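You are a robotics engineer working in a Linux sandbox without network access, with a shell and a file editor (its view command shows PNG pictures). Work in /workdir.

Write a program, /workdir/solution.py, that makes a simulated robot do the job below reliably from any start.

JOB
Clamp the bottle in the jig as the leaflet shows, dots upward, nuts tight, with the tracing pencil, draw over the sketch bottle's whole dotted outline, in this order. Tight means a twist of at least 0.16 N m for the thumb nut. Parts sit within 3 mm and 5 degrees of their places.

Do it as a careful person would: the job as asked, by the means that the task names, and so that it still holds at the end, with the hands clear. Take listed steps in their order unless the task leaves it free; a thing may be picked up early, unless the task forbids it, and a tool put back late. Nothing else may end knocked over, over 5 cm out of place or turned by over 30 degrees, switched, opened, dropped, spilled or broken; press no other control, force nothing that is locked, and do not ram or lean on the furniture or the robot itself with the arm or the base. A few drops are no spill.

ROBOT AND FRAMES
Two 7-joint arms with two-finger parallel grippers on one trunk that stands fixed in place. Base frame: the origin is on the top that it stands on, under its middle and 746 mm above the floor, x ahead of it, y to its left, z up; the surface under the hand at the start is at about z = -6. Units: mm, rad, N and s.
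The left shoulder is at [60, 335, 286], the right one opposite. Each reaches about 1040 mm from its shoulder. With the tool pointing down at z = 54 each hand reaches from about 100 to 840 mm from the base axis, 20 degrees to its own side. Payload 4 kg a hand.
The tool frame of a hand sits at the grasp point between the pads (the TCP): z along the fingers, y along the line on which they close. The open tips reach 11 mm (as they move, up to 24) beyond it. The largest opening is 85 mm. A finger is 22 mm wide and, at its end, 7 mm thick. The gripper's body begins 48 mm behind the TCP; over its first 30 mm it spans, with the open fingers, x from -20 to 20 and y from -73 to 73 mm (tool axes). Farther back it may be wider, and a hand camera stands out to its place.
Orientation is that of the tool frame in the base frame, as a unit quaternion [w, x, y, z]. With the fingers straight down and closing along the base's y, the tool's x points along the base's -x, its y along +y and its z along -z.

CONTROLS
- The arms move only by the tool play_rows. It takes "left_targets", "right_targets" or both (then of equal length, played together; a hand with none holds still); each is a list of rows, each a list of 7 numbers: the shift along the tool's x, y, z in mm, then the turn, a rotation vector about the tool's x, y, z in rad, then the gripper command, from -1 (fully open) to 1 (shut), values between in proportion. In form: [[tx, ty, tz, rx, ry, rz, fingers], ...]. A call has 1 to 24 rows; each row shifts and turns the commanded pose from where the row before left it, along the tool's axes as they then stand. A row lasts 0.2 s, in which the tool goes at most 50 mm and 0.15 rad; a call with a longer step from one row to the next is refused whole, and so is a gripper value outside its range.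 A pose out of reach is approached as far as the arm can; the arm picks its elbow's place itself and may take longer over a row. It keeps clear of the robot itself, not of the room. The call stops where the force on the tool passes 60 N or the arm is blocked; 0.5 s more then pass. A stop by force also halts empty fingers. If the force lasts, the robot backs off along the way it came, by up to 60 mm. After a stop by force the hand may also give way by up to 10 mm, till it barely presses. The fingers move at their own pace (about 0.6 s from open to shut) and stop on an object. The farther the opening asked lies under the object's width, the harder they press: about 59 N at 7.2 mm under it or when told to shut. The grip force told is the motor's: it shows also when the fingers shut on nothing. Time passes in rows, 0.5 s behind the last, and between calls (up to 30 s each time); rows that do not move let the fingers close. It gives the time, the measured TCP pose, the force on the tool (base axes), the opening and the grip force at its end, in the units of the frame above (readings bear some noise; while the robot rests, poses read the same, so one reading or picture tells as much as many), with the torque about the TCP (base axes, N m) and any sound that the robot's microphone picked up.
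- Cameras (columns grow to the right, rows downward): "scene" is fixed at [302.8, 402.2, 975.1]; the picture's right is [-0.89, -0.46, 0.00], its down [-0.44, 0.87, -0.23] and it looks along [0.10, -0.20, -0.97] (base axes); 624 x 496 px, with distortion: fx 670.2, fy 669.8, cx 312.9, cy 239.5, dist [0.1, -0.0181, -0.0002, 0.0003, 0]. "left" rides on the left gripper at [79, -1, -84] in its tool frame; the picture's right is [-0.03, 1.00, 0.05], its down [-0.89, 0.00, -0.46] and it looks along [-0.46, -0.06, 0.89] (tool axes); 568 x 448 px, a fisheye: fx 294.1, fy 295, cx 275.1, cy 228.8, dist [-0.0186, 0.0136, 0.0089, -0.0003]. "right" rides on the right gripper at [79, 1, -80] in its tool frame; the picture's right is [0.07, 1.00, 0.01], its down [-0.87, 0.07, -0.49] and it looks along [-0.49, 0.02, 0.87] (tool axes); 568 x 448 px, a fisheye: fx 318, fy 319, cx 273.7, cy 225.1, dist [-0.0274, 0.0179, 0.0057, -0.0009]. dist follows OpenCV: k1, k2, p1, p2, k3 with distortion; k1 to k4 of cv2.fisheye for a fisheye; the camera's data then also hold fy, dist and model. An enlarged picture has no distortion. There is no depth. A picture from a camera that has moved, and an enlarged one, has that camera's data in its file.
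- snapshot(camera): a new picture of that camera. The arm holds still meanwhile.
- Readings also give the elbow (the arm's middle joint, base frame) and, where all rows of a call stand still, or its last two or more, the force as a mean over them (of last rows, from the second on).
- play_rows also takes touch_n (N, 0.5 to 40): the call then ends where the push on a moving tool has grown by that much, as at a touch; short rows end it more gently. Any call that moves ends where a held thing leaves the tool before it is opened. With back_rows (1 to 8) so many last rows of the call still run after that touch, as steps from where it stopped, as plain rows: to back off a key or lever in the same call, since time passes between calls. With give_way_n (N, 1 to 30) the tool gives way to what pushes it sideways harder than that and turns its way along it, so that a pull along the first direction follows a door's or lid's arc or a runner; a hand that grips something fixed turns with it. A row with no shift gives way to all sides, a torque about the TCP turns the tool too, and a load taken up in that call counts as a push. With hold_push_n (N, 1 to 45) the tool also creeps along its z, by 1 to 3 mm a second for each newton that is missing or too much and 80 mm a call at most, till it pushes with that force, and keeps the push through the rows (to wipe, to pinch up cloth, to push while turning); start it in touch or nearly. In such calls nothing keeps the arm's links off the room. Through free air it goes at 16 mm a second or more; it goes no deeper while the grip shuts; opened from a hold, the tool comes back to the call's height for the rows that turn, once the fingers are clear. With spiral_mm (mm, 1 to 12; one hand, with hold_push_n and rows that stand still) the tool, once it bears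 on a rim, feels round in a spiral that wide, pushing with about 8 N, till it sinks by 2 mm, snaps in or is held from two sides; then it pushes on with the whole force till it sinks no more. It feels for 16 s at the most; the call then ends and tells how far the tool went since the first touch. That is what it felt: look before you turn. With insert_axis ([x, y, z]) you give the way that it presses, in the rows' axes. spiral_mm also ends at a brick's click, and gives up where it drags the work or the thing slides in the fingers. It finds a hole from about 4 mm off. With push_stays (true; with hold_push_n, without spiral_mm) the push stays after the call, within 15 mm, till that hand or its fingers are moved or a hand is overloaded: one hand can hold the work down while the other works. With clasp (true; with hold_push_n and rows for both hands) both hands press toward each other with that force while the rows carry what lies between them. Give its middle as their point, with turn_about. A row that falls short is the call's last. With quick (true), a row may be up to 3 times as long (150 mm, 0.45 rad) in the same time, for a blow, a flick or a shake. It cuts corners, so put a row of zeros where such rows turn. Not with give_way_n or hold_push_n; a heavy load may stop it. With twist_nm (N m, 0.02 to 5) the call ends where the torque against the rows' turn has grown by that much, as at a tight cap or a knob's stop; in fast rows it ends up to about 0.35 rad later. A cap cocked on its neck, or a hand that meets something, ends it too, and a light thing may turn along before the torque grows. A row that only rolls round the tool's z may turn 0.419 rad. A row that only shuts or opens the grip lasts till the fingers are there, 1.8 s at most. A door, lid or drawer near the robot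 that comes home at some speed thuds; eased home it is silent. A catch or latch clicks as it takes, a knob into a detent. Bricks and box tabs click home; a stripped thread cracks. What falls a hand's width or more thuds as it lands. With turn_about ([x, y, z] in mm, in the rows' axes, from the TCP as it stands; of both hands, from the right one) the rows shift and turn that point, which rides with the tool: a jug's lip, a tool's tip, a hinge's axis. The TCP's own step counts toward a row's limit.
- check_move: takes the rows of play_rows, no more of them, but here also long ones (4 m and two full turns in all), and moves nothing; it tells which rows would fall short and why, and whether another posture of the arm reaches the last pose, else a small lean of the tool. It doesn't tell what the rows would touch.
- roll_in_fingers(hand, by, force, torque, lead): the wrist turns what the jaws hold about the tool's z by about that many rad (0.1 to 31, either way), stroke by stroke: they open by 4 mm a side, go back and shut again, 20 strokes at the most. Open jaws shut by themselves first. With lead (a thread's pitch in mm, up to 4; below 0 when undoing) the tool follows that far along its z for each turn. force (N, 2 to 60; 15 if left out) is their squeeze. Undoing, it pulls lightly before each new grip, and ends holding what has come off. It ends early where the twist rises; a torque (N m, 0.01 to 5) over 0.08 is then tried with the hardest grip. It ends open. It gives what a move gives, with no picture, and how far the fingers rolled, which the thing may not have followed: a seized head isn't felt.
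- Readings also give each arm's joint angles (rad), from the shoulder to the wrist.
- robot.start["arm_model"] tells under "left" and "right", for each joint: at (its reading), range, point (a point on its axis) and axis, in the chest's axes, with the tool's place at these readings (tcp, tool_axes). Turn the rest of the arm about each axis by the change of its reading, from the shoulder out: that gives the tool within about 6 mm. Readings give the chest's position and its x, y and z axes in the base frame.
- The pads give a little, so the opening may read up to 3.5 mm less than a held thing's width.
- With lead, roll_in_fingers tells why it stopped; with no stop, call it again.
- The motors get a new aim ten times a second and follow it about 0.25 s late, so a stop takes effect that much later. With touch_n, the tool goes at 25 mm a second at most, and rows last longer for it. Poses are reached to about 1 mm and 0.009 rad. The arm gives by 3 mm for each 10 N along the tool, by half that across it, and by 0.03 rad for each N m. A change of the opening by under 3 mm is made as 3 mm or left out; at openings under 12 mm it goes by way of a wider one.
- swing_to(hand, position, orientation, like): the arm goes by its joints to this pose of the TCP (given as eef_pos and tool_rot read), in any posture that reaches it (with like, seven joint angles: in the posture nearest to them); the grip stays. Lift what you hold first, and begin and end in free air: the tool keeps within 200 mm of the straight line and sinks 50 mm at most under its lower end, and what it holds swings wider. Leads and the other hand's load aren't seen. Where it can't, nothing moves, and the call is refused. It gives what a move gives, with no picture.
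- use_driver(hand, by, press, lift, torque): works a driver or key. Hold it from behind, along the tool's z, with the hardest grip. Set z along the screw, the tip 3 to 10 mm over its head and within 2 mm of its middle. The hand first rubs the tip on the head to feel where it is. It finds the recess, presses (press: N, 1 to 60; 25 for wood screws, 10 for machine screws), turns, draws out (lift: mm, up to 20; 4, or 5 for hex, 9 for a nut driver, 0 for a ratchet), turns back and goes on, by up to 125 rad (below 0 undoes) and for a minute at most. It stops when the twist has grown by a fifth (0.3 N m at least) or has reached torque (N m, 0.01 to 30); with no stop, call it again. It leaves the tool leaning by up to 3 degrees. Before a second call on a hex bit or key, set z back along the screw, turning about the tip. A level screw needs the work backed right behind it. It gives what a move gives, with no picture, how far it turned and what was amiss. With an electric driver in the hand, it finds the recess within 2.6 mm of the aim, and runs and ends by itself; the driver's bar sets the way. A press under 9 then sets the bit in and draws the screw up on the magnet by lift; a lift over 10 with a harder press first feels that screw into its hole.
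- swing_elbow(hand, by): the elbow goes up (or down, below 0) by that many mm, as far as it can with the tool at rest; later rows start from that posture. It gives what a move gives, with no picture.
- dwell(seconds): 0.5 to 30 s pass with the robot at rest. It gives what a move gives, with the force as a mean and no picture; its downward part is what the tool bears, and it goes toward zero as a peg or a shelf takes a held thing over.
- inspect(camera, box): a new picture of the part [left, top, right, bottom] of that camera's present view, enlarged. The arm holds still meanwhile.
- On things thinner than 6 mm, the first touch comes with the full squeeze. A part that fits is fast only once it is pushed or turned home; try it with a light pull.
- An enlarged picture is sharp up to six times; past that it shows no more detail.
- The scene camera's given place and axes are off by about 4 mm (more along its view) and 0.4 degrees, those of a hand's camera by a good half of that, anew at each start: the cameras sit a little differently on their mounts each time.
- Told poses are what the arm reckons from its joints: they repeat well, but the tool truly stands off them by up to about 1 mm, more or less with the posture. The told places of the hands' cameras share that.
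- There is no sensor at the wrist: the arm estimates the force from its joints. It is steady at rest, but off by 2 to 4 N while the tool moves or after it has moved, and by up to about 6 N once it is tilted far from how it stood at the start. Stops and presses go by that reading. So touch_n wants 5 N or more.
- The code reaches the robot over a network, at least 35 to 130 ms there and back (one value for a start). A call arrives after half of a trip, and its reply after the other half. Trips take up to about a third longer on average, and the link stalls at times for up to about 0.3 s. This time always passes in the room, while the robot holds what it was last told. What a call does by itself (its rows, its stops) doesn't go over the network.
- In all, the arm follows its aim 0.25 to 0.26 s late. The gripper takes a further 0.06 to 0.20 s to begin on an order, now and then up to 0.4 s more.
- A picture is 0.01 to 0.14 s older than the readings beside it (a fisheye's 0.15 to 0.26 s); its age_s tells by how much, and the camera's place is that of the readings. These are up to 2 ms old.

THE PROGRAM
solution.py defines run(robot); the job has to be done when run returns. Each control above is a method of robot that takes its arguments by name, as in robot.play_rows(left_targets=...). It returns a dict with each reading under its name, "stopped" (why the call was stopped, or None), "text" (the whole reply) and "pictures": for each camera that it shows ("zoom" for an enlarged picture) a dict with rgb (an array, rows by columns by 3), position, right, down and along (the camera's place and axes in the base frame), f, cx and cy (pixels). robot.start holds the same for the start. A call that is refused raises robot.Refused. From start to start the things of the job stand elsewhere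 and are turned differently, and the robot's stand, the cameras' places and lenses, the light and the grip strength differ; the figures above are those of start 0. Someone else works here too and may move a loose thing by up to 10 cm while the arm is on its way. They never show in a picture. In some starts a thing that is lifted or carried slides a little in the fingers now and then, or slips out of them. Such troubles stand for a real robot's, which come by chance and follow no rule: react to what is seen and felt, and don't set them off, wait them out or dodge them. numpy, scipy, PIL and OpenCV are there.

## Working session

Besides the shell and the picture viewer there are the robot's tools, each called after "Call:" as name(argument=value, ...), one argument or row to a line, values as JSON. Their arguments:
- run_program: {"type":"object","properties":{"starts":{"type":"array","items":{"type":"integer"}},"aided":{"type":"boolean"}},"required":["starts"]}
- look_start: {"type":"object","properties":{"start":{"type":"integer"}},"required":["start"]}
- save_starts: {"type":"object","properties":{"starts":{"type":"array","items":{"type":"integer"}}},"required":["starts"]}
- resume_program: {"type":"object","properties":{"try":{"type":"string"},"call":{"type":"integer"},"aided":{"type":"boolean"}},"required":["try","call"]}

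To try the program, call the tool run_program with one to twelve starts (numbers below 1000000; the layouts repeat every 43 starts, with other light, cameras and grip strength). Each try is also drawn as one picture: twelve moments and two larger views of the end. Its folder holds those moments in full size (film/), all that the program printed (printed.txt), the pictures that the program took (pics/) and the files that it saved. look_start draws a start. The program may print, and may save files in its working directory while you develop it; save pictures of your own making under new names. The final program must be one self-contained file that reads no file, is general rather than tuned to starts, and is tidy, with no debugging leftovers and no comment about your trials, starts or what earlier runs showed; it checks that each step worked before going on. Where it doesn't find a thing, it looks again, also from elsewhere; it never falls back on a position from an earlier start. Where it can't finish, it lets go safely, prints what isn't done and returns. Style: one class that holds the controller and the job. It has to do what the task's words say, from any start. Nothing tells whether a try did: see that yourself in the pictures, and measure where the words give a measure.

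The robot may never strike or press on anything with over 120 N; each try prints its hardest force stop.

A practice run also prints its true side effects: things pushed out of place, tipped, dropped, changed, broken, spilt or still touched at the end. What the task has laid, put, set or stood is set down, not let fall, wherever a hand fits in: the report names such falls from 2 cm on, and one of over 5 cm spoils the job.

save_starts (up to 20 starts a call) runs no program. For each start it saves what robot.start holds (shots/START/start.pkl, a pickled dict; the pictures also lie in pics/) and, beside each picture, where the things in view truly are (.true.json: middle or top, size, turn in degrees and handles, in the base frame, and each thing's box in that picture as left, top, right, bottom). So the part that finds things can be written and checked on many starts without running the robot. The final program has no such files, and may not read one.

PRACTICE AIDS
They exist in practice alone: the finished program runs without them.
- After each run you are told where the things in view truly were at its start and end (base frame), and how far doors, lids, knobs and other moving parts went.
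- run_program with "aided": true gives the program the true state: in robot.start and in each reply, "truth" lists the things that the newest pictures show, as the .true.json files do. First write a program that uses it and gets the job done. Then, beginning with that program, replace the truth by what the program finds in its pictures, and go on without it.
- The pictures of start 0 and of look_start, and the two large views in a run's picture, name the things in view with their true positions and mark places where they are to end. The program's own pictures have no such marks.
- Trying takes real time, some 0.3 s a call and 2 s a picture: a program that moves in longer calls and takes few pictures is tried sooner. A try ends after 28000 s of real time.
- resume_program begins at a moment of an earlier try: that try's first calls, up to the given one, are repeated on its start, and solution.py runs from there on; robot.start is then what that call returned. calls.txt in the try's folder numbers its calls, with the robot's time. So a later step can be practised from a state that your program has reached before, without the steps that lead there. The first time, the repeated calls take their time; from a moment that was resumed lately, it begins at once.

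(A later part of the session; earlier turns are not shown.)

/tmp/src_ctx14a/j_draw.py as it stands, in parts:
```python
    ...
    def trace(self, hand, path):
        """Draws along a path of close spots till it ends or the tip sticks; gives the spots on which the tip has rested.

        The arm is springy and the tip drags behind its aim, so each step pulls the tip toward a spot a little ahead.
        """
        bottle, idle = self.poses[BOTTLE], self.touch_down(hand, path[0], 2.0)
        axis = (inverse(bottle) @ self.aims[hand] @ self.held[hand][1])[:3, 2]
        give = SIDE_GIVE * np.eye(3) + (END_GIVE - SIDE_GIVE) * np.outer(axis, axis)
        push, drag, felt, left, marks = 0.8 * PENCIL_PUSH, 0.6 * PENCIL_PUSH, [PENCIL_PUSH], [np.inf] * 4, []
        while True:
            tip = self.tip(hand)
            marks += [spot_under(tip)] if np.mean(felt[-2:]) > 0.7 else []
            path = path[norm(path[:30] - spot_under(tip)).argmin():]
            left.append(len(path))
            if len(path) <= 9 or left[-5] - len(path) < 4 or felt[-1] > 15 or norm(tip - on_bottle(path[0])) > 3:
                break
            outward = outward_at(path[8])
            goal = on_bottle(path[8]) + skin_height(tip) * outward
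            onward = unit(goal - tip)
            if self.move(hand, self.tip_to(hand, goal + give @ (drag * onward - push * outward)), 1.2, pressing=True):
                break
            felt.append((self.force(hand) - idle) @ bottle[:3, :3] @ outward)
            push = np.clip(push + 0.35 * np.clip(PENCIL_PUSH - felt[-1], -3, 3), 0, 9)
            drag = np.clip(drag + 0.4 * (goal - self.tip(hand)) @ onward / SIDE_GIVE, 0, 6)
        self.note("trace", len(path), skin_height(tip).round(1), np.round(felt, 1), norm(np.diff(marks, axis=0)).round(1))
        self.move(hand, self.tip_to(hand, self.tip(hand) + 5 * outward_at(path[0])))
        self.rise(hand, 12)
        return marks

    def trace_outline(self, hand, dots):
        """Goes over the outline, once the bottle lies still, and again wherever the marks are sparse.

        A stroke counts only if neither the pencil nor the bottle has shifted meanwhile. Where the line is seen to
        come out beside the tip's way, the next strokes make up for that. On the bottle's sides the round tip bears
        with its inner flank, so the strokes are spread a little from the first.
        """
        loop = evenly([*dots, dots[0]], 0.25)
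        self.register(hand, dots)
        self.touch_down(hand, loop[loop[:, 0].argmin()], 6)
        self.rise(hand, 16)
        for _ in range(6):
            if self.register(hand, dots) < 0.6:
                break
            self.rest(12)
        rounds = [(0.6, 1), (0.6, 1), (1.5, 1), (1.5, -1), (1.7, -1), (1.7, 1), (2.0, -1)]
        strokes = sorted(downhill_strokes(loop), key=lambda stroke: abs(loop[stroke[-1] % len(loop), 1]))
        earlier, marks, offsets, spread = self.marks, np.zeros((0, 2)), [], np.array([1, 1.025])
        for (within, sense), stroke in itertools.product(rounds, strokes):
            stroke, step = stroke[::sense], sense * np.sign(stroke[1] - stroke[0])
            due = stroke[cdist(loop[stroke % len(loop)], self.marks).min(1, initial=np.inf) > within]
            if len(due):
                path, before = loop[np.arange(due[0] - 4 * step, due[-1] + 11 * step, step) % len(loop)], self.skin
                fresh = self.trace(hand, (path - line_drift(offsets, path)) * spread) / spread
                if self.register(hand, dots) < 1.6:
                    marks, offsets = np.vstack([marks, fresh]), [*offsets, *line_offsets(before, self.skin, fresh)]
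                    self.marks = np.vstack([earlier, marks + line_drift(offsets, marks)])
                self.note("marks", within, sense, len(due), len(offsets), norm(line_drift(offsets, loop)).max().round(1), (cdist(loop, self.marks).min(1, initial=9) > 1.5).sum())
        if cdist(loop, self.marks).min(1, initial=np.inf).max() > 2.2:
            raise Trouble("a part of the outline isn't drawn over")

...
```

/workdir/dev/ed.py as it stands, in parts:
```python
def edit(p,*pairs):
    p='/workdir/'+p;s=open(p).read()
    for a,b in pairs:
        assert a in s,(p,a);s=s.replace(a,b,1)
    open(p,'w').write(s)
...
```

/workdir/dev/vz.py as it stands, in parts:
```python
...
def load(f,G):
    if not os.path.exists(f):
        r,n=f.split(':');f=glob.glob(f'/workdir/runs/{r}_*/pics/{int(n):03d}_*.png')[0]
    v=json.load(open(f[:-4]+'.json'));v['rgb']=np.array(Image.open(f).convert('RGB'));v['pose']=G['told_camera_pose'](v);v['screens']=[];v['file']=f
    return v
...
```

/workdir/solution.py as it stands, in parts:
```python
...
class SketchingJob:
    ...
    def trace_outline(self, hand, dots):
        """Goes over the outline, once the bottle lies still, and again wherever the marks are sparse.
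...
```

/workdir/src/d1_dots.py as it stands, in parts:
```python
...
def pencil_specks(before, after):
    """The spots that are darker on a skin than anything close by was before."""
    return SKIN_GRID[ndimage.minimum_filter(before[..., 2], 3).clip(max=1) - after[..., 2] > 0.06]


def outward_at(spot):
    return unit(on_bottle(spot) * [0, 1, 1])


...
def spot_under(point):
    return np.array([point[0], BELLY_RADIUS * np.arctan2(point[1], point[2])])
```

View /tmp/m.png

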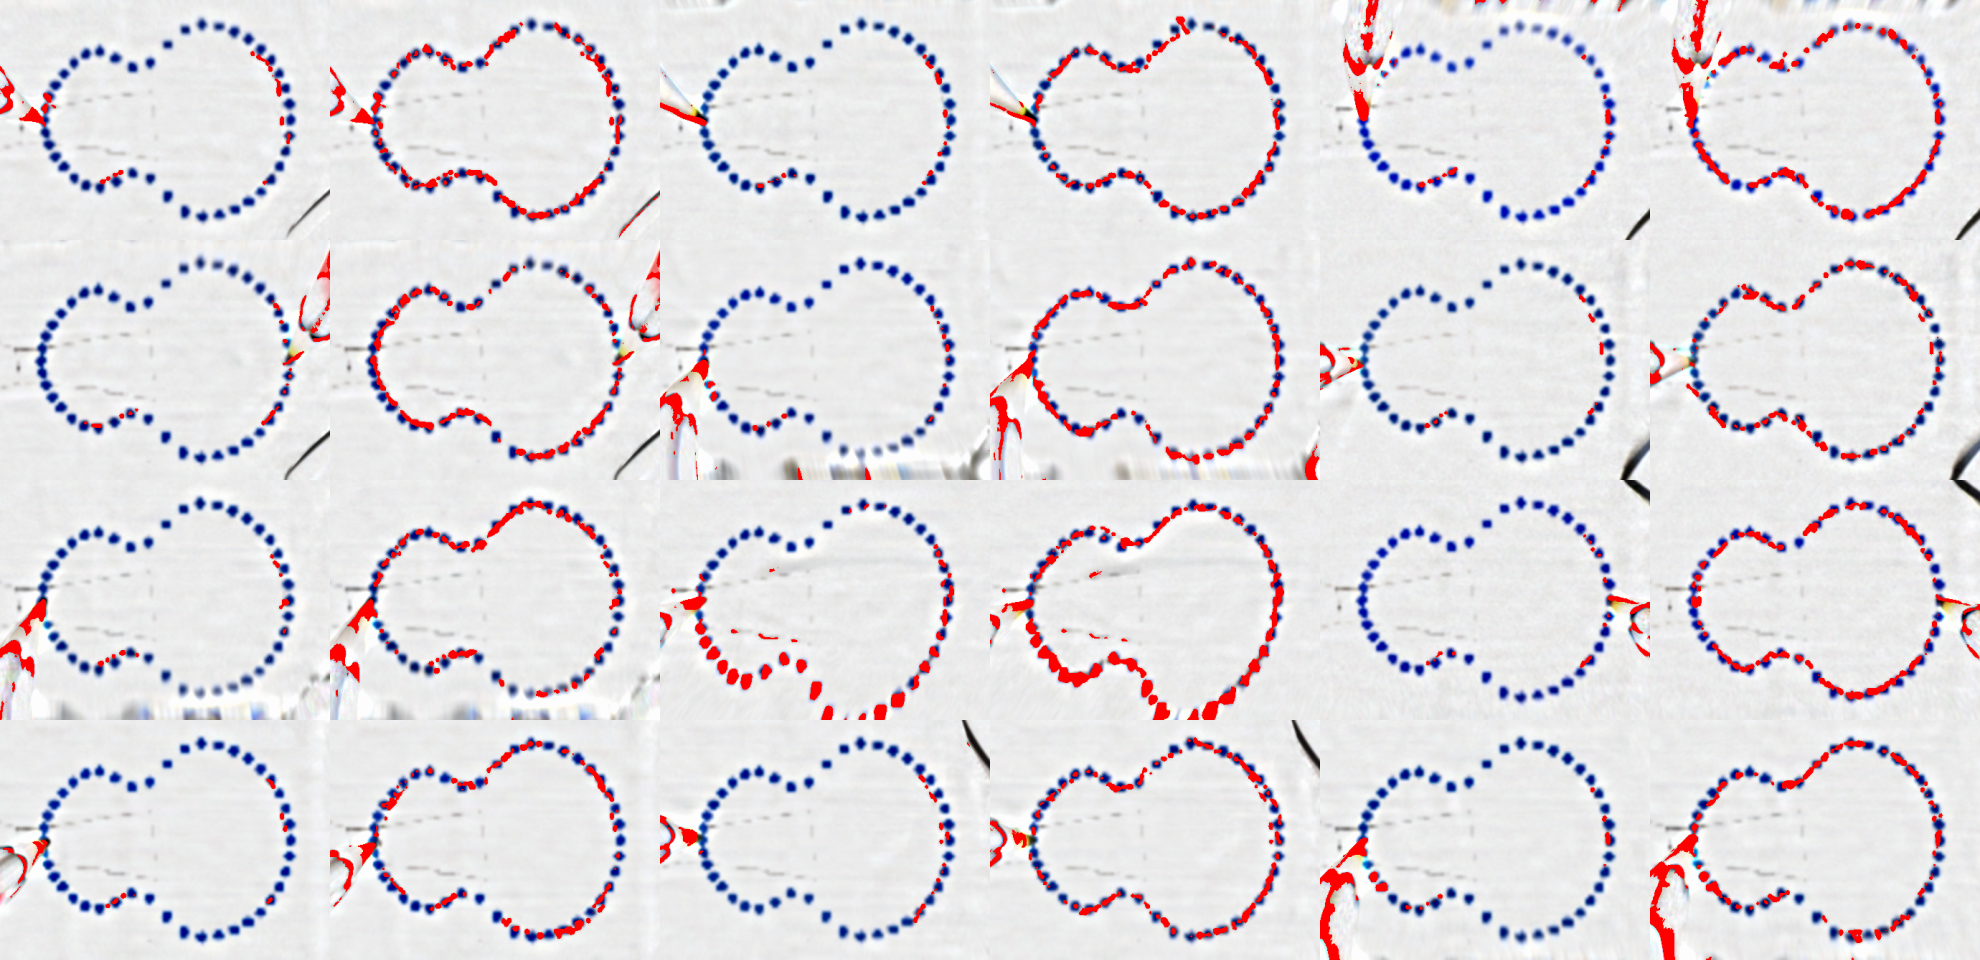

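```bash
cd /workdir/dev && export OMP_NUM_THREADS=1 && grep -n "distances\b" ../src/*.py | head; python3 - <<'EOF'
from ed import edit
edit('src/d1_dots.py',
("def outward_at(spot):",
'''def mark_distances(spots, marks):
    return cdist(spots, marks).min(1, initial=np.inf)


def outward_at(spot):'''))
edit('src/j_draw.py',
("marks += [spot_under(tip)] if np.mean(felt[-2:]) > 0.7 else []","marks += [spot_under(tip)] if felt[-1] > 0.6 else []"),
("and again wherever the marks are sparse.","and again wherever the line isn't both felt and seen."),
("""        earlier, marks, offsets, spread = self.marks, np.zeros((0, 2)), [], np.array([1, 1.025])
""","""        earlier, bare, marks, offsets, spread = self.marks, self.skin, np.zeros((0, 2)), [], np.array([1, 1.025])
"""),
("""            due = stroke[cdist(loop[stroke % len(loop)], self.marks).min(1, initial=np.inf) > within]
""","""            spots, seen = loop[stroke % len(loop)], np.vstack([earlier, pencil_specks(bare, self.skin)])
            due = stroke[np.maximum(mark_distances(spots, self.marks), mark_distances(spots, seen) - 0.3) > within]
"""),
("        if cdist(loop, self.marks).min(1, initial=np.inf).max() > 2.2:","        if mark_distances(loop, self.marks).max() > 2.2:"))
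EOF
./build.sh && python3 lint.py && diff ../solution.py solution_046.py; grep -n "skin\|line_offsets" kin.py | cut -c1-220
```

```text
undefined attempt trouble
2558 lines; >120: 52 >130: 0 >140: 0
878,886d877
< def pencil_specks(before, after):
<     """The spots that are darker on a skin than anything close by was before."""
<     return SKIN_GRID[ndimage.minimum_filter(before[..., 2], 3).clip(max=1) - after[..., 2] > 0.06]
< 
< 
< def mark_distances(spots, marks):
<     return cdist(spots, marks).min(1, initial=np.inf)
< 
< 
2368c2359
<             marks += [spot_under(tip)] if felt[-1] > 0.6 else []
---
>             marks += [spot_under(tip)] if np.mean(felt[-2:]) > 0.7 else []
2386c2377
<         """Goes over the outline, once the bottle lies still, and again wherever the line isn't both felt and seen.
---
>         """Goes over the outline, once the bottle lies still, and again wherever the marks are sparse.
2402c2393
<         earlier, bare, marks, offsets, spread = self.marks, self.skin, np.zeros((0, 2)), [], np.array([1, 1.025])
---
>         earlier, marks, offsets, spread = self.marks, np.zeros((0, 2)), [], np.array([1, 1.025])
2405,2406c2396
<             spots, seen = loop[stroke % len(loop)], np.vstack([earlier, pencil_specks(bare, self.skin)])
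<             due = stroke[np.maximum(mark_distances(spots, self.marks), mark_distances(spots, seen) - 0.3) > within]
---
>             due = stroke[cdist(loop[stroke % len(loop)], self.marks).min(1, initial=np.inf) > within]
2413c2403
<         if mark_distances(loop, self.marks).max() > 2.2:
---
>         if cdist(loop, self.marks).min(1, initial=np.inf).max() > 2.2:
32:        s.r[h+'_opening']=max([o]+[40 if n==JIG else np.ptp(carried(j.held[h][1] if h in j.held else inverse(T)@j.poses[n],SHAPES[n]['skin'])[:,1]) for n in near]);return s.r
60:        n=j.held[h][0];super().set_down(h,p);j.poses[n]=shift(z=j.table-carried(j.poses[n],SHAPES[n]['skin'])[:,2].min())@j.poses[n];j.log.append('%s>%s%s'%(h[0],'UE'[int(p[2,2]<.9)],p[:2,3].round().astype(int)))
73:                P=np.vstack([carried(D@j.poses[g],SHAPES[g]['skin']) for g in grp])
```

```bash
cd /workdir/dev && export OMP_NUM_THREADS=1 && cat > t_outline.py <<'EOF'
import pickle,sys,time
sys.path.insert(0,'/workdir');sys.dont_write_bytecode=True
from solution import *
for s,o in pickle.load(open('/tmp/regs046.pkl','rb')).items():
    R=[k.astype(np.float32) for _,k in o['regs']];R=[k for k in R if ((k[...,0]-k[...,2])>.2).sum()>10]
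    class J(SketchingJob):
        def __init__(j):j.marks=np.zeros((0,2));j.n=0;j.L=[]
        def register(j,h,d):j.skin=R[min(j.n,len(R)-1)];j.n+=1;return .1
        def touch_down(j,*a):pass
        def rise(j,*a):pass
        def trace(j,h,p):j.L.append(len(p)//4);return list(p[:-6:7]) if len(p)>16 else [p[0]]
    j=J();t=time.time();j.trace_outline('left',o['dots']);print(s,len(j.L),j.L[18:],'%.1fs'%(time.time()-t))
EOF
python3 t_outline.py; python3 -c "
import random;random.seed(47);S=[]
while len(S)<24:
    s=random.randrange(1000,999999)
    if s%43 not in [t%43 for t in S]:S.append(s)
print(S[:12],[s%43 for s in S[:12]]);print(S[12:],[s%43 for s in S[12:]])"
```

```text
475 36 [17, 20, 4, 9, 5, 4, 9, 5, 4, 9, 5, 4, 9, 5, 4, 8, 5, 4] 1.5s
477 30 [16, 19, 4, 5, 4, 5, 4, 4, 3, 4, 3, 4] 1.4s
480 26 [16, 19, 4, 4, 4, 4, 3, 3] 1.2s
483 29 [19, 16, 14, 4, 14, 4, 14, 3, 14, 3, 6] 1.3s
484 21 [21, 17, 4] 1.1s
488 36 [16, 19, 4, 4, 4, 14, 4, 4, 4, 14, 4, 4, 4, 13, 4, 4, 4, 13] 1.5s
492 34 [17, 20, 9, 5, 14, 9, 19, 14, 4, 18, 14, 4, 18, 14, 4, 13] 1.4s
502 35 [16, 21, 12, 11, 13, 19, 4, 6, 11, 4, 5, 11, 4, 5, 11, 5, 11] 1.5s
503 28 [21, 16, 5, 4, 5, 4, 5, 4, 4, 3] 1.3s
504 48 [18, 21, 4, 4, 19, 4, 4, 4, 9, 4, 4, 6, 4, 4, 9, 3, 4, 6, 4, 3, 9, 3, 4, 6, 4, 3, 9, 3, 5, 8] 1.8s
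511 23 [20, 16, 4, 15, 3] 1.2s
513 39 [16, 21, 4, 4, 5, 8, 3, 4, 5, 8, 3, 4, 5, 8, 3, 4, 5, 8, 3, 4, 7] 1.5s
[369937, 66562, 452082, 581533, 476708, 599517, 361154, 270932, 538336, 406334, 412477, 646462] [8, 41, 23, 1, 10, 11, 40, 32, 19, 27, 21, 0]
[43895, 834704, 439863, 25809, 108432, 1656, 277621, 505944, 760019, 962967, 856335, 943395] [35, 31, 16, 9, 29, 22, 13, 6, 37, 25, 33, 18]
```

```bash
cd /workdir && cp solution.py dev/solution_047.py
```

```text
(no output)
```

Call:
run_program(
  starts=[369937,66562,452082,581533,476708,599517,361154,270932,538336,406334,412477,646462],
)

```text
start 369937: the program ran to its end; ended at 2299 s after 1950 calls; force stops 0; side effects: none; picture: runs/047_start369937/film.png
truly, at the start (base frame, mm): jig base middle [379.0, -269.0, 48.0], turned -133.0 degrees; belly chock middle [226.0, -205.0, 13.0], turned -78.0 degrees; neck chock middle [392.0, -477.0, 18.0], turned -49.0 degrees; sketch bottle middle [504.0, -538.0, 36.0], turned -22.0 degrees; clamp bar middle [168.0, -77.0, 10.0], turned 95.0 degrees; thumb nut middle [260.0, -106.0, 5.0], turned -91.0 degrees; thumb nut middle [300.0, 138.0, 5.0], turned -96.0 degrees; tracing pencil middle [507.0, -354.0, 66.0], turned -38.0 degrees; sketching leaflet middle [575.0, -5.0, 137.0], turned -43.0 degrees; bottle rest middle [507.0, -529.0, 15.0], turned -112.0 degrees; pencil block middle [507.0, -354.0, 21.0], turned -62.0 degrees
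truly, at the end (base frame, mm): jig base middle [379.0, -273.0, 48.0], turned -133.0 degrees; belly chock middle [349.0, -305.0, 33.0], turned -133.0 degrees; neck chock middle [424.0, -226.0, 38.0], turned -133.0 degrees; sketch bottle middle [379.0, -274.0, 57.0], turned -43.0 degrees; clamp bar middle [424.0, -225.0, 70.0], turned 47.0 degrees; thumb nut middle [451.0, -251.0, 89.0], turned 131.0 degrees; thumb nut middle [397.0, -200.0, 89.0], turned 99.0 degrees; tracing pencil middle [506.0, -355.0, 66.0], turned -121.0 degrees; pencil block middle [507.0, -355.0, 21.0], turned -62.0 degrees; bottle rest middle [507.0, -529.0, 15.0], turned -112.0 degrees; sketching leaflet middle [575.0, -5.0, 137.0], turned -43.0 degrees
The bottle is clamped, its outline is traced and the pencil is back in its block.

start 66562: the program ran to its end; ended at 2416 s after 2120 calls; force stops 2, the hardest at 65 N; side effects: none; picture: runs/047_start66562/film.png
truly, at the start (base frame, mm): jig base middle [224.0, 1.0, 42.0], turned -101.0 degrees; belly chock middle [153.0, 231.0, 7.0], turned 5.0 degrees; neck chock middle [354.0, 59.0, 12.0], turned 26.0 degrees; sketch bottle middle [281.0, -291.0, 31.0], turned -103.0 degrees; clamp bar middle [113.0, -172.0, 4.0], turned -30.0 degrees; thumb nut middle [237.0, 242.0, -1.0], turned 60.0 degrees; thumb nut middle [380.0, 292.0, -1.0], turned -105.0 degrees; tracing pencil middle [234.0, -184.0, 60.0], turned -132.0 degrees; sketching leaflet middle [500.0, -38.0, 120.0], turned -95.0 degrees; bottle rest middle [290.0, -293.0, 9.0], turned 167.0 degrees; pencil block middle [234.0, -184.0, 15.0], turned -82.0 degrees; acrylic tub middle [608.0, -503.0, 29.0], turned -132.0 degrees; art brush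 middle [547.0, -620.0, 118.0], turned -166.0 degrees; art brush middle [553.0, -631.0, 118.0], turned -134.0 degrees
truly, at the end (base frame, mm): jig base middle [223.0, 1.0, 42.0], turned -101.0 degrees; belly chock middle [215.0, -43.0, 27.0], turned 79.0 degrees; neck chock middle [235.0, 65.0, 32.0], turned -101.0 degrees; sketch bottle middle [223.0, 0.0, 52.0], turned -11.0 degrees; clamp bar middle [236.0, 65.0, 64.0], turned -101.0 degrees; thumb nut middle [272.0, 58.0, 83.0], turned -31.0 degrees; thumb nut middle [199.0, 72.0, 83.0], turned 134.0 degrees; tracing pencil middle [228.0, -187.0, 60.0], turned 110.0 degrees; pencil block middle [227.0, -187.0, 15.0], turned -82.0 degrees; bottle rest middle [290.0, -293.0, 9.0], turned 167.0 degrees; sketching leaflet middle [500.0, -38.0, 120.0], turned -95.0 degrees
Stopped, as the pencil doesn't go into its block. Not done: tracing the outline, putting the pencil back, checking the bottle.

start 452082: the program ran to its end; ended at 2090 s after 1938 calls; force stops 0; side effects: none; picture: runs/047_start452082/film.png
truly, at the start (base frame, mm): jig base middle [180.0, -137.0, 44.0], turned -93.0 degrees; belly chock middle [269.0, 95.0, 9.0], turned -100.0 degrees; neck chock middle [78.0, 156.0, 14.0], turned -169.0 degrees; sketch bottle middle [349.0, -325.0, 33.0], turned -96.0 degrees; clamp bar middle [216.0, 309.0, 6.0], turned 11.0 degrees; thumb nut middle [314.0, -6.0, 1.0], turned -76.0 degrees; thumb nut middle [230.0, 185.0, 1.0], turned 30.0 degrees; tracing pencil middle [316.0, -148.0, 62.0], turned 67.0 degrees; pencil block middle [316.0, -148.0, 17.0], turned -59.0 degrees; sketching leaflet middle [531.0, 14.0, 133.0], turned -93.0 degrees; bottle rest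 middle [358.0, -326.0, 11.0], turned 174.0 degrees
truly, at the end (base frame, mm): jig base middle [179.0, -137.0, 44.0], turned -93.0 degrees; belly chock middle [176.0, -181.0, 29.0], turned 87.0 degrees; neck chock middle [182.0, -72.0, 34.0], turned 86.0 degrees; sketch bottle middle [179.0, -137.0, 54.0], turned -3.0 degrees; clamp bar middle [182.0, -72.0, 66.0], turned -94.0 degrees; thumb nut middle [219.0, -75.0, 85.0], turned -139.0 degrees; thumb nut middle [146.0, -70.0, 85.0], turned -57.0 degrees; tracing pencil middle [316.0, -149.0, 62.0], turned 68.0 degrees; pencil block middle [316.0, -149.0, 17.0], turned -59.0 degrees; bottle rest middle [358.0, -326.0, 11.0], turned 174.0 degrees
The bottle is clamped, its outline is traced and the pencil is back in its block.

start 581533: the program ran to its end; ended at 2330 s after 2006 calls; force stops 0; side effects: none; picture: runs/047_start581533/film.png
truly, at the start (base frame, mm): jig base middle [183.0, -44.0, 42.0], turned 78.0 degrees; belly chock middle [195.0, 206.0, 7.0], turned -83.0 degrees; neck chock middle [414.0, -167.0, 12.0], turned 27.0 degrees; sketch bottle middle [291.0, -334.0, 31.0], turned -116.0 degrees; clamp bar middle [52.0, 176.0, 4.0], turned -47.0 degrees; thumb nut middle [363.0, -59.0, -1.0], turned 143.0 degrees; thumb nut middle [369.0, -7.0, -1.0], turned -79.0 degrees; tracing pencil middle [330.0, -190.0, 60.0], turned -140.0 degrees; sketching leaflet middle [554.0, 110.0, 120.0], turned -93.0 degrees; art brush middle [708.0, -600.0, 119.0], turned -22.0 degrees; sketching brush holder middle [688.0, -592.0, 68.0], turned -73.0 degrees; acrylic tub middle [748.0, -382.0, 27.0], turned -95.0 degrees; acrylic tub middle [775.0, -508.0, 27.0], turned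 -98.0 degrees; bottle rest middle [299.0, -338.0, 9.0], turned 154.0 degrees; acrylic tub middle [811.0, -624.0, 27.0], turned -64.0 degrees; pencil block middle [330.0, -190.0, 15.0], turned -94.0 degrees
truly, at the end (base frame, mm): jig base middle [185.0, -40.0, 42.0], turned 78.0 degrees; belly chock middle [194.0, 3.0, 27.0], turned 78.0 degrees; neck chock middle [172.0, -104.0, 32.0], turned 78.0 degrees; sketch bottle middle [185.0, -40.0, 52.0], turned 168.0 degrees; clamp bar middle [171.0, -104.0, 64.0], turned 78.0 degrees; thumb nut middle [135.0, -96.0, 83.0], turned -160.0 degrees; thumb nut middle [208.0, -111.0, 83.0], turned -36.0 degrees; tracing pencil middle [329.0, -189.0, 60.0], turned -161.0 degrees; pencil block middle [329.0, -189.0, 15.0], turned -94.0 degrees; bottle rest middle [299.0, -338.0, 9.0], turned 154.0 degrees
The bottle is clamped, its outline is traced and the pencil is back in its block.

start 476708: the program ran to its end; ended at 2166 s after 1772 calls; force stops 0; side effects: none; picture: runs/047_start476708/film.png
truly, at the start (base frame, mm): jig base middle [373.0, -267.0, 42.0], turned -163.0 degrees; belly chock middle [300.0, 54.0, 7.0], turned 32.0 degrees; neck chock middle [427.0, -438.0, 12.0], turned -17.0 degrees; sketch bottle middle [581.0, -445.0, 31.0], turned -35.0 degrees; clamp bar middle [44.0, -189.0, 4.0], turned -13.0 degrees; thumb nut middle [401.0, -98.0, -1.0], turned 96.0 degrees; thumb nut middle [142.0, 30.0, -1.0], turned 10.0 degrees; tracing pencil middle [560.0, -282.0, 60.0], turned -172.0 degrees; sketching leaflet middle [572.0, -20.0, 117.0], turned -41.0 degrees; pencil block middle [560.0, -282.0, 15.0], turned -56.0 degrees; bottle rest middle [586.0, -437.0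, 9.0], turned -125.0 degrees
truly, at the end (base frame, mm): jig base middle [371.0, -255.0, 42.0], turned 178.0 degrees; belly chock middle [327.0, -254.0, 27.0], turned 178.0 degrees; neck chock middle [437.0, -257.0, 32.0], turned 178.0 degrees; sketch bottle middle [371.0, -255.0, 52.0], turned -92.0 degrees; clamp bar middle [437.0, -257.0, 64.0], turned -2.0 degrees; thumb nut middle [435.0, -294.0, 83.0], turned -70.0 degrees; thumb nut middle [437.0, -220.0, 83.0], turned -131.0 degrees; tracing pencil middle [559.0, -281.0, 60.0], turned -142.0 degrees; pencil block middle [559.0, -282.0, 15.0], turned -56.0 degrees; sketching leaflet middle [572.0, -20.0, 117.0], turned -41.0 degrees; bottle rest middle [585.0, -437.0, 9.0], turned -125.0 degrees
The bottle is clamped, its outline is traced and the pencil is back in its block.

start 599517: the program ran to its end; ended at 2153 s after 1920 calls; force stops 0; side effects: none; picture: runs/047_start599517/film.png
truly, at the start (base frame, mm): jig base middle [298.0, -322.0, 47.0], turned -177.0 degrees; belly chock middle [367.0, -96.0, 12.0], turned -124.0 degrees; neck chock middle [230.0, -102.0, 17.0], turned -45.0 degrees; sketch bottle middle [484.0, -491.0, 36.0], turned -10.0 degrees; clamp bar middle [616.0, -551.0, 9.0], turned -44.0 degrees; thumb nut middle [394.0, -173.0, 4.0], turned -39.0 degrees; thumb nut middle [210.0, 13.0, 4.0], turned 112.0 degrees; tracing pencil middle [531.0, -248.0, 65.0], turned -109.0 degrees; sketching leaflet middle [547.0, -54.0, 133.0], turned -42.0 degrees; bottle rest middle [485.0, -482.0, 14.0], turned -100.0 degrees; pencil block middle [531.0, -248.0, 20.0], turned -69.0 degrees
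truly, at the end (base frame, mm): jig base middle [293.0, -322.0, 47.0], turned 159.0 degrees; belly chock middle [252.0, -306.0, 32.0], turned 159.0 degrees; neck chock middle [353.0, -346.0, 37.0], turned 159.0 degrees; sketch bottle middle [293.0, -322.0, 57.0], turned -112.0 degrees; clamp bar middle [354.0, -345.0, 69.0], turned 159.0 degrees; thumb nut middle [340.0, -380.0, 88.0], turned 136.0 degrees; thumb nut middle [367.0, -311.0, 88.0], turned -44.0 degrees; tracing pencil middle [529.0, -249.0, 65.0], turned -150.0 degrees; pencil block middle [530.0, -249.0, 20.0], turned -69.0 degrees; sketching leaflet middle [547.0, -54.0, 133.0], turned -42.0 degrees; bottle rest middle [485.0, -482.0, 14.0], turned -100.0 degrees
The bottle is clamped, its outline is traced and the pencil is back in its block.

start 361154: the program ran to its end; ended at 2191 s after 1921 calls; force stops 0; side effects: none; picture: runs/047_start361154/film.png
truly, at the start (base frame, mm): jig base middle [280.0, -289.0, 46.0], turned 180.0 degrees; belly chock middle [306.0, -96.0, 11.0], turned 113.0 degrees; neck chock middle [171.0, -146.0, 16.0], turned -88.0 degrees; sketch bottle middle [602.0, -428.0, 35.0], turned -18.0 degrees; clamp bar middle [437.0, -376.0, 8.0], turned -58.0 degrees; thumb nut middle [264.0, 4.0, 3.0], turned -160.0 degrees; thumb nut middle [429.0, -131.0, 3.0], turned 58.0 degrees; tracing pencil middle [475.0, -210.0, 64.0], turned -170.0 degrees; sketching leaflet middle [573.0, -19.0, 126.0], turned -47.0 degrees; pencil block middle [475.0, -210.0, 19.0], turned -45.0 degrees; bottle rest middle [605.0, -419.0, 13.0], turned -108.0 degrees
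truly, at the end (base frame, mm): jig base middle [278.0, -289.0, 46.0], turned 179.0 degrees; belly chock middle [234.0, -288.0, 31.0], turned -1.0 degrees; neck chock middle [344.0, -290.0, 36.0], turned 179.0 degrees; sketch bottle middle [278.0, -289.0, 56.0], turned -91.0 degrees; clamp bar middle [344.0, -290.0, 68.0], turned 179.0 degrees; thumb nut middle [344.0, -253.0, 87.0], turned 56.0 degrees; thumb nut middle [343.0, -327.0, 87.0], turned -142.0 degrees; tracing pencil middle [475.0, -211.0, 64.0], turned -80.0 degrees; pencil block middle [475.0, -210.0, 19.0], turned -45.0 degrees; sketching leaflet middle [573.0, -19.0, 126.0], turned -47.0 degrees; bottle rest middle [605.0, -419.0, 13.0], turned -108.0 degrees
The bottle is clamped, its outline is traced and the pencil is back in its block.

start 270932: the program ran to its end; ended at 1799 s after 1591 calls; force stops 0; side effects: none; picture: runs/047_start270932/film.png
truly, at the start (base frame, mm): jig base middle [228.0, -23.0, 46.0], turned 81.0 degrees; belly chock middle [170.0, 222.0, 11.0], turned -108.0 degrees; neck chock middle [376.0, 211.0, 16.0], turned -145.0 degrees; sketch bottle middle [218.0, -381.0, 35.0], turned -81.0 degrees; clamp bar middle [26.0, -138.0, 8.0], turned -107.0 degrees; thumb nut middle [411.0, -93.0, 3.0], turned -2.0 degrees; thumb nut middle [347.0, -11.0, 3.0], turned -79.0 degrees; tracing pencil middle [295.0, -218.0, 64.0], turned -144.0 degrees; pencil block middle [295.0, -218.0, 19.0], turned -77.0 degrees; bottle rest middle [228.0, -380.0, 13.0], turned -171.0 degrees; sketching leaflet middle [563.0, -71.0, 130.0], turned -85.0 degrees; acrylic tub middle [717.0, -462.0, 36.0], turned -157.0 degrees; art brush middle [635.0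, -639.0, 111.0], turned -16.0 degrees; art brush middle [638.0, -651.0, 113.0], turned -14.0 degrees; art brush middle [616.0, -665.0, 113.0], turned -94.0 degrees; art brush middle [627.0, -663.0, 113.0], turned -62.0 degrees
truly, at the end (base frame, mm): jig base middle [230.0, -22.0, 46.0], turned 81.0 degrees; belly chock middle [236.0, 21.0, 31.0], turned -99.0 degrees; neck chock middle [220.0, -87.0, 36.0], turned -99.0 degrees; sketch bottle middle [230.0, -22.0, 56.0], turned 171.0 degrees; clamp bar middle [220.0, -87.0, 68.0], turned -99.0 degrees; thumb nut middle [184.0, -81.0, 87.0], turned 94.0 degrees; thumb nut middle [257.0, -92.0, 87.0], turned -10.0 degrees; tracing pencil middle [296.0, -217.0, 64.0], turned 115.0 degrees; pencil block middle [295.0, -218.0, 19.0], turned -77.0 degrees; sketching leaflet middle [563.0, -71.0, 130.0], turned -85.0 degrees; bottle rest middle [228.0, -380.0, 13.0], turned -171.0 degrees
The bottle is clamped, its outline is traced and the pencil is back in its block.

start 538336: the program ran to its end; ended at 2251 s after 1970 calls; force stops 0; side effects: none; picture: runs/047_start538336/film.png
truly, at the start (base frame, mm): jig base middle [274.0, -366.0, 48.0], turned 148.0 degrees; belly chock middle [630.0, -269.0, 13.0], turned 45.0 degrees; neck chock middle [401.0, -136.0, 18.0], turned -75.0 degrees; sketch bottle middle [545.0, -549.0, 36.0], turned -21.0 degrees; clamp bar middle [118.0, -4.0, 10.0], turned 121.0 degrees; thumb nut middle [435.0, -224.0, 5.0], turned -140.0 degrees; thumb nut middle [172.0, -105.0, 5.0], turned -18.0 degrees; tracing pencil middle [508.0, -417.0, 66.0], turned 78.0 degrees; bottle rest middle [548.0, -540.0, 15.0], turned -111.0 degrees; pencil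 block middle [508.0, -417.0, 21.0], turned -63.0 degrees; sketching leaflet middle [602.0, -3.0, 135.0], turned -35.0 degrees
truly, at the end (base frame, mm): jig base middle [273.0, -368.0, 48.0], turned 148.0 degrees; belly chock middle [236.0, -345.0, 33.0], turned -32.0 degrees; neck chock middle [328.0, -403.0, 37.0], turned 148.0 degrees; sketch bottle middle [273.0, -368.0, 57.0], turned -122.0 degrees; clamp bar middle [328.0, -403.0, 69.0], turned -32.0 degrees; thumb nut middle [348.0, -371.0, 88.0], turned 58.0 degrees; thumb nut middle [308.0, -434.0, 88.0], turned 176.0 degrees; tracing pencil middle [510.0, -417.0, 66.0], turned 31.0 degrees; pencil block middle [509.0, -417.0, 21.0], turned -62.0 degrees; bottle rest middle [548.0, -540.0, 15.0], turned -111.0 degrees
The bottle is clamped, its outline is traced and the pencil is back in its block.

start 406334: the program ran to its end; ended at 2199 s after 1873 calls; force stops 0; side effects: none; picture: runs/047_start406334/film.png
truly, at the start (base frame, mm): jig base middle [320.0, -281.0, 40.0], turned -43.0 degrees; belly chock middle [97.0, -126.0, 5.0], turned -28.0 degrees; neck chock middle [425.0, -142.0, 10.0], turned 26.0 degrees; sketch bottle middle [566.0, -432.0, 29.0], turned -22.0 degrees; clamp bar middle [164.0, -9.0, 2.0], turned -118.0 degrees; thumb nut middle [220.0, -123.0, -3.0], turned -80.0 degrees; tracing pencil middle [532.0, -296.0, 58.0], turned -123.0 degrees; sketching leaflet middle [543.0, -10.0, 115.0], turned -40.0 degrees; bottle rest middle [570.0, -423.0, 7.0], turned -112.0 degrees; pencil block middle [532.0, -296.0, 13.0], turned -45.0 degrees
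truly, at the end (base frame, mm): jig base middle [319.0, -283.0, 40.0], turned -44.0 degrees; belly chock middle [351.0, -314.0, 25.0], turned -44.0 degrees; neck chock middle [272.0, -238.0, 30.0], turned -44.0 degrees; sketch bottle middle [320.0, -284.0, 50.0], turned 46.0 degrees; clamp bar middle [272.0, -238.0, 62.0], turned 136.0 degrees; thumb nut middle [247.0, -265.0, 81.0], turned -63.0 degrees; thumb nut middle [298.0, -211.0, 81.0], turned -173.0 degrees; tracing pencil middle [530.0, -296.0, 58.0], turned -144.0 degrees; pencil block middle [531.0, -296.0, 13.0], turned -46.0 degrees; bottle rest middle [570.0, -423.0, 7.0], turned -112.0 degrees; sketching leaflet middle [543.0, -10.0, 115.0], turned -40.0 degrees
The bottle is clamped, its outline is traced and the pencil is back in its block.

start 412477: the program ran to its end; ended at 2234 s after 1986 calls; force stops 0; side effects: none; picture: runs/047_start412477/film.png
truly, at the start (base frame, mm): jig base middle [206.0, -18.0, 45.0], turned 108.0 degrees; belly chock middle [193.0, 328.0, 10.0], turned -90.0 degrees; neck chock middle [281.0, 175.0, 15.0], turned -89.0 degrees; sketch bottle middle [227.0, -328.0, 34.0], turned -115.0 degrees; clamp bar middle [331.0, -53.0, 7.0], turned -8.0 degrees; thumb nut middle [392.0, 115.0, 2.0], turned -33.0 degrees; thumb nut middle [390.0, -86.0, 2.0], turned -116.0 degrees; tracing pencil middle [392.0, -170.0, 63.0], turned 174.0 degrees; sketching leaflet middle [563.0, 39.0, 129.0], turned -84.0 degrees; pencil block middle [392.0, -170.0, 18.0], turned -64.0 degrees; bottle rest middle [236.0, -332.0, 12.0], turned 155.0 degrees; acrylic tub middle [687.0, -446.0, 32.0], turned -129.0 degrees; art brush middle [591.0, -665.0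, 128.0], turned -155.0 degrees; art brush middle [599.0, -675.0, 128.0], turned -122.0 degrees
truly, at the end (base frame, mm): jig base middle [205.0, -17.0, 45.0], turned 107.0 degrees; belly chock middle [192.0, 25.0, 30.0], turned -72.0 degrees; neck chock middle [225.0, -80.0, 35.0], turned 107.0 degrees; sketch bottle middle [205.0, -17.0, 55.0], turned -163.0 degrees; clamp bar middle [225.0, -80.0, 67.0], turned 107.0 degrees; thumb nut middle [260.0, -68.0, 86.0], turned 41.0 degrees; thumb nut middle [189.0, -91.0, 86.0], turned -33.0 degrees; tracing pencil middle [392.0, -170.0, 63.0], turned -74.0 degrees; pencil block middle [392.0, -170.0, 18.0], turned -64.0 degrees; bottle rest middle [236.0, -332.0, 12.0], turned 155.0 degrees
The bottle is clamped, its outline is traced and the pencil is back in its block.

start 646462: the program ran to its end; ended at 2084 s after 1757 calls; force stops 0; side effects: none; picture: runs/047_start646462/film.png
truly, at the start (base frame, mm): jig base middle [343.0, 252.0, 44.0], turned 52.0 degrees; belly chock middle [421.0, 430.0, 9.0], turned 34.0 degrees; neck chock middle [383.0, 109.0, 14.0], turned -15.0 degrees; sketch bottle middle [118.0, 115.0, 33.0], turned -134.0 degrees; clamp bar middle [466.0, 514.0, 6.0], turned -33.0 degrees; thumb nut middle [518.0, 288.0, 1.0], turned -144.0 degrees; thumb nut middle [612.0, 292.0, 1.0], turned 29.0 degrees; tracing pencil middle [235.0, -17.0, 62.0], turned -27.0 degrees; sketching leaflet middle [561.0, -5.0, 130.0], turned -146.0 degrees; pencil block middle [235.0, -17.0, 17.0], turned -134.0 degrees; bottle rest middle [124.0, 108.0, 11.0], turned 136.0 degrees
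truly, at the end (base frame, mm): jig base middle [344.0, 251.0, 44.0], turned 51.0 degrees; belly chock middle [372.0, 286.0, 29.0], turned 51.0 degrees; neck chock middle [303.0, 201.0, 34.0], turned 52.0 degrees; sketch bottle middle [344.0, 252.0, 54.0], turned 141.0 degrees; clamp bar middle [303.0, 200.0, 66.0], turned -129.0 degrees; thumb nut middle [274.0, 224.0, 85.0], turned 88.0 degrees; thumb nut middle [332.0, 178.0, 85.0], turned 45.0 degrees; tracing pencil middle [234.0, -16.0, 62.0], turned 126.0 degrees; bottle rest middle [124.0, 108.0, 11.0], turned 136.0 degrees; pencil block middle [235.0, -17.0, 17.0], turned -134.0 degrees; sketching leaflet middle [561.0, -5.0, 130.0], turned -146.0 degrees
The bottle is clamped, its outline is traced and the pencil is back in its block.
```

```bash
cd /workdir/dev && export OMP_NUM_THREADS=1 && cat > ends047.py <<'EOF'
E={369937:[(379,-273,48,-133),(349,-305,33,-133),(424,-226,38,-133),(379,-274,57,-43),(424,-225,70,47),(451,-251,89),(397,-200,89)],
452082:[(179,-137,44,-93),(176,-181,29,87),(182,-72,34,86),(179,-137,54,-3),(182,-72,66,-94),(219,-75,85),(146,-70,85)],
581533:[(185,-40,42,78),(194,3,27,78),(172,-104,32,78),(185,-40,52,168),(171,-104,64,78),(135,-96,83),(208,-111,83)],
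476708:[(371,-255,42,178),(327,-254,27,178),(437,-257,32,178),(371,-255,52,-92),(437,-257,64,-2),(435,-294,83),(437,-220,83)],
599517:[(293,-322,47,159),(252,-306,32,159),(353,-346,37,159),(293,-322,57,-112),(354,-345,69,159),(340,-380,88),(367,-311,88)],
361154:[(278,-289,46,179),(234,-288,31,-1),(344,-290,36,179),(278,-289,56,-91),(344,-290,68,179),(344,-253,87),(343,-327,87)],
270932:[(230,-22,46,81),(236,21,31,-99),(220,-87,36,-99),(230,-22,56,171),(220,-87,68,-99),(184,-81,87),(257,-92,87)],
538336:[(273,-368,48,148),(236,-345,33,-32),(328,-403,37,148),(273,-368,57,-122),(328,-403,69,-32),(348,-371,88),(308,-434,88)],
406334:[(319,-283,40,-44),(351,-314,25,-44),(272,-238,30,-44),(320,-284,50,46),(272,-238,62,136),(247,-265,81),(298,-211,81)],
412477:[(205,-17,45,107),(192,25,30,-72),(225,-80,35,107),(205,-17,55,-163),(225,-80,67,107),(260,-68,86),(189,-91,86)],
646462:[(344,251,44,51),(372,286,29,51),(303,201,34,52),(344,252,54,141),(303,200,66,-129),(274,224,85),(332,178,85)]}
EOF
python3 gaps.py 047 -p; ls -l --time-style=full-iso ../runs/047_start*/printed.txt | cut -c25-70
```

```text
369937 fit 0.52 0.85 [ 1.9  0.1 61.2] dots 44 roll -0.0 len 152 blank 3.4% []
      [44  0 35] [-65   1  40] [ 1  1 59] [-66   0  72] [-65  38  91] [-66 -37  91] [0, 0, 0, 0]
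452082 fit 0.60 0.86 [ 1.   0.  61.6] dots 44 roll 1.1 len 153 blank 4.9% [(1.0, 31.0, -19.0), (1.8, 24.0, -14.0)]
      [44 -1 35] [-65   0  40] [ 0  0 60] [-65   0  72] [-64  37  91] [-65 -36  91] [0, -1, 0, -1]
581533 fit 0.59 0.86 [ 0.4 -0.3 61.3] dots 44 roll 1.9 len 153 blank 3.6% [(1.2, 31.0, -20.0), (1.0, 24.0, -14.0)]
      [44  0 35] [-65  -1  40] [ 0  0 60] [-66   0  72] [-65  37  91] [-65 -37  91] [0, 0, 0, 0]
476708 fit 0.53 0.90 [ 1.4 -0.2 61.5] dots 43 roll 0.6 len 152 blank 3.5% []
      [44  1 35] [-66   0  40] [ 0  0 60] [-66   0  72] [-65  37  91] [-65 -37  91] [0, 0, 0, 0]
599517 fit 0.55 0.84 [ 0.5  0.  61.2] dots 44 roll 1.0 len 152 blank 2.8% []
      [44  0 35] [-65   1  40] [ 0  0 60] [-65   0  72] [-65  37  91] [-65 -37  91] [0, 0, -1, 0]
361154 fit 0.55 0.84 [ 1.8 -0.4 61.8] dots 44 roll 0.2 len 152 blank 1.3% []
      [44  0 35] [-66   0  40] [ 0  0 60] [-66   0  72] [-65 -37  91] [-66  37  91] [0, 0, 0, 0]
270932 fit 0.58 0.86 [ 1.2  0.  61.1] dots 44 roll 0.6 len 152 blank 3.7% [(1.0, 23.0, -14.0), (1.0, 25.0, 15.0)]
      [43  1 35] [-66   0  40] [ 0  0 60] [-66   0  72] [-65  36  91] [-65 -38  91] [0, 0, 0, 0]
538336 fit 0.55 0.86 [ 1.  -0.2 61.4] dots 44 roll 0.9 len 152 blank 4.4% [(1.2, 24.0, -13.0)]
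      [44  0 35] [-65   1  39] [ 0  0 59] [-65   1  71] [-65 -37  90] [-65  37  90] [0, 0, 0, 0]
406334 fit 0.53 0.84 [ 1.9 -0.  61. ] dots 43 roll 2.0 len 151 blank 5.4% [(1.3, 44.0, -16.0), (1.2, 14.0, -14.0)]
      [45  0 35] [-65   0  40] [ 1  0 60] [-65   0  72] [-64 -37  91] [-65  37  91] [0, 0, 0, 0]
412477 fit 0.61 0.86 [ 1.3 -0.3 61.2] dots 44 roll 0.3 len 152 blank 2.3% []
      [44  0 35] [-66  -1  40] [ 0  0 60] [-66  -1  72] [-65 -38  91] [-66  37  91] [1, 0, 0, 0]
646462 fit 0.51 0.83 [ 1.1 -0.  61.5] dots 44 roll -0.2 len 151 blank 1.9% []
      [45  0 35] [-65   0  40] [ 1  1 60] [-65   0  72] [-65  37  91] [-64 -37  91] [0, 1, 0, 0]
  82 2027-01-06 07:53:33.351364483 +0000 ../ru
  82 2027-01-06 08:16:39.619415150 +0000 ../ru
  82 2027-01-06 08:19:23.407421136 +0000 ../ru
  82 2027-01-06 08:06:23.783392641 +0000 ../ru
  82 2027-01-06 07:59:21.431377205 +0000 ../ru
  82 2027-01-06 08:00:15.059379165 +0000 ../ru
  82 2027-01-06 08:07:26.895394948 +0000 ../ru
  82 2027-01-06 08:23:32.559430242 +0000 ../ru
  82 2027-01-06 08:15:50.347413349 +0000 ../ru
  82 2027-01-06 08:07:16.183394556 +0000 ../ru
  82 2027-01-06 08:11:39.707404188 +0000 ../ru
 127 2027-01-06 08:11:01.226152647 +0000 ../ru
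```

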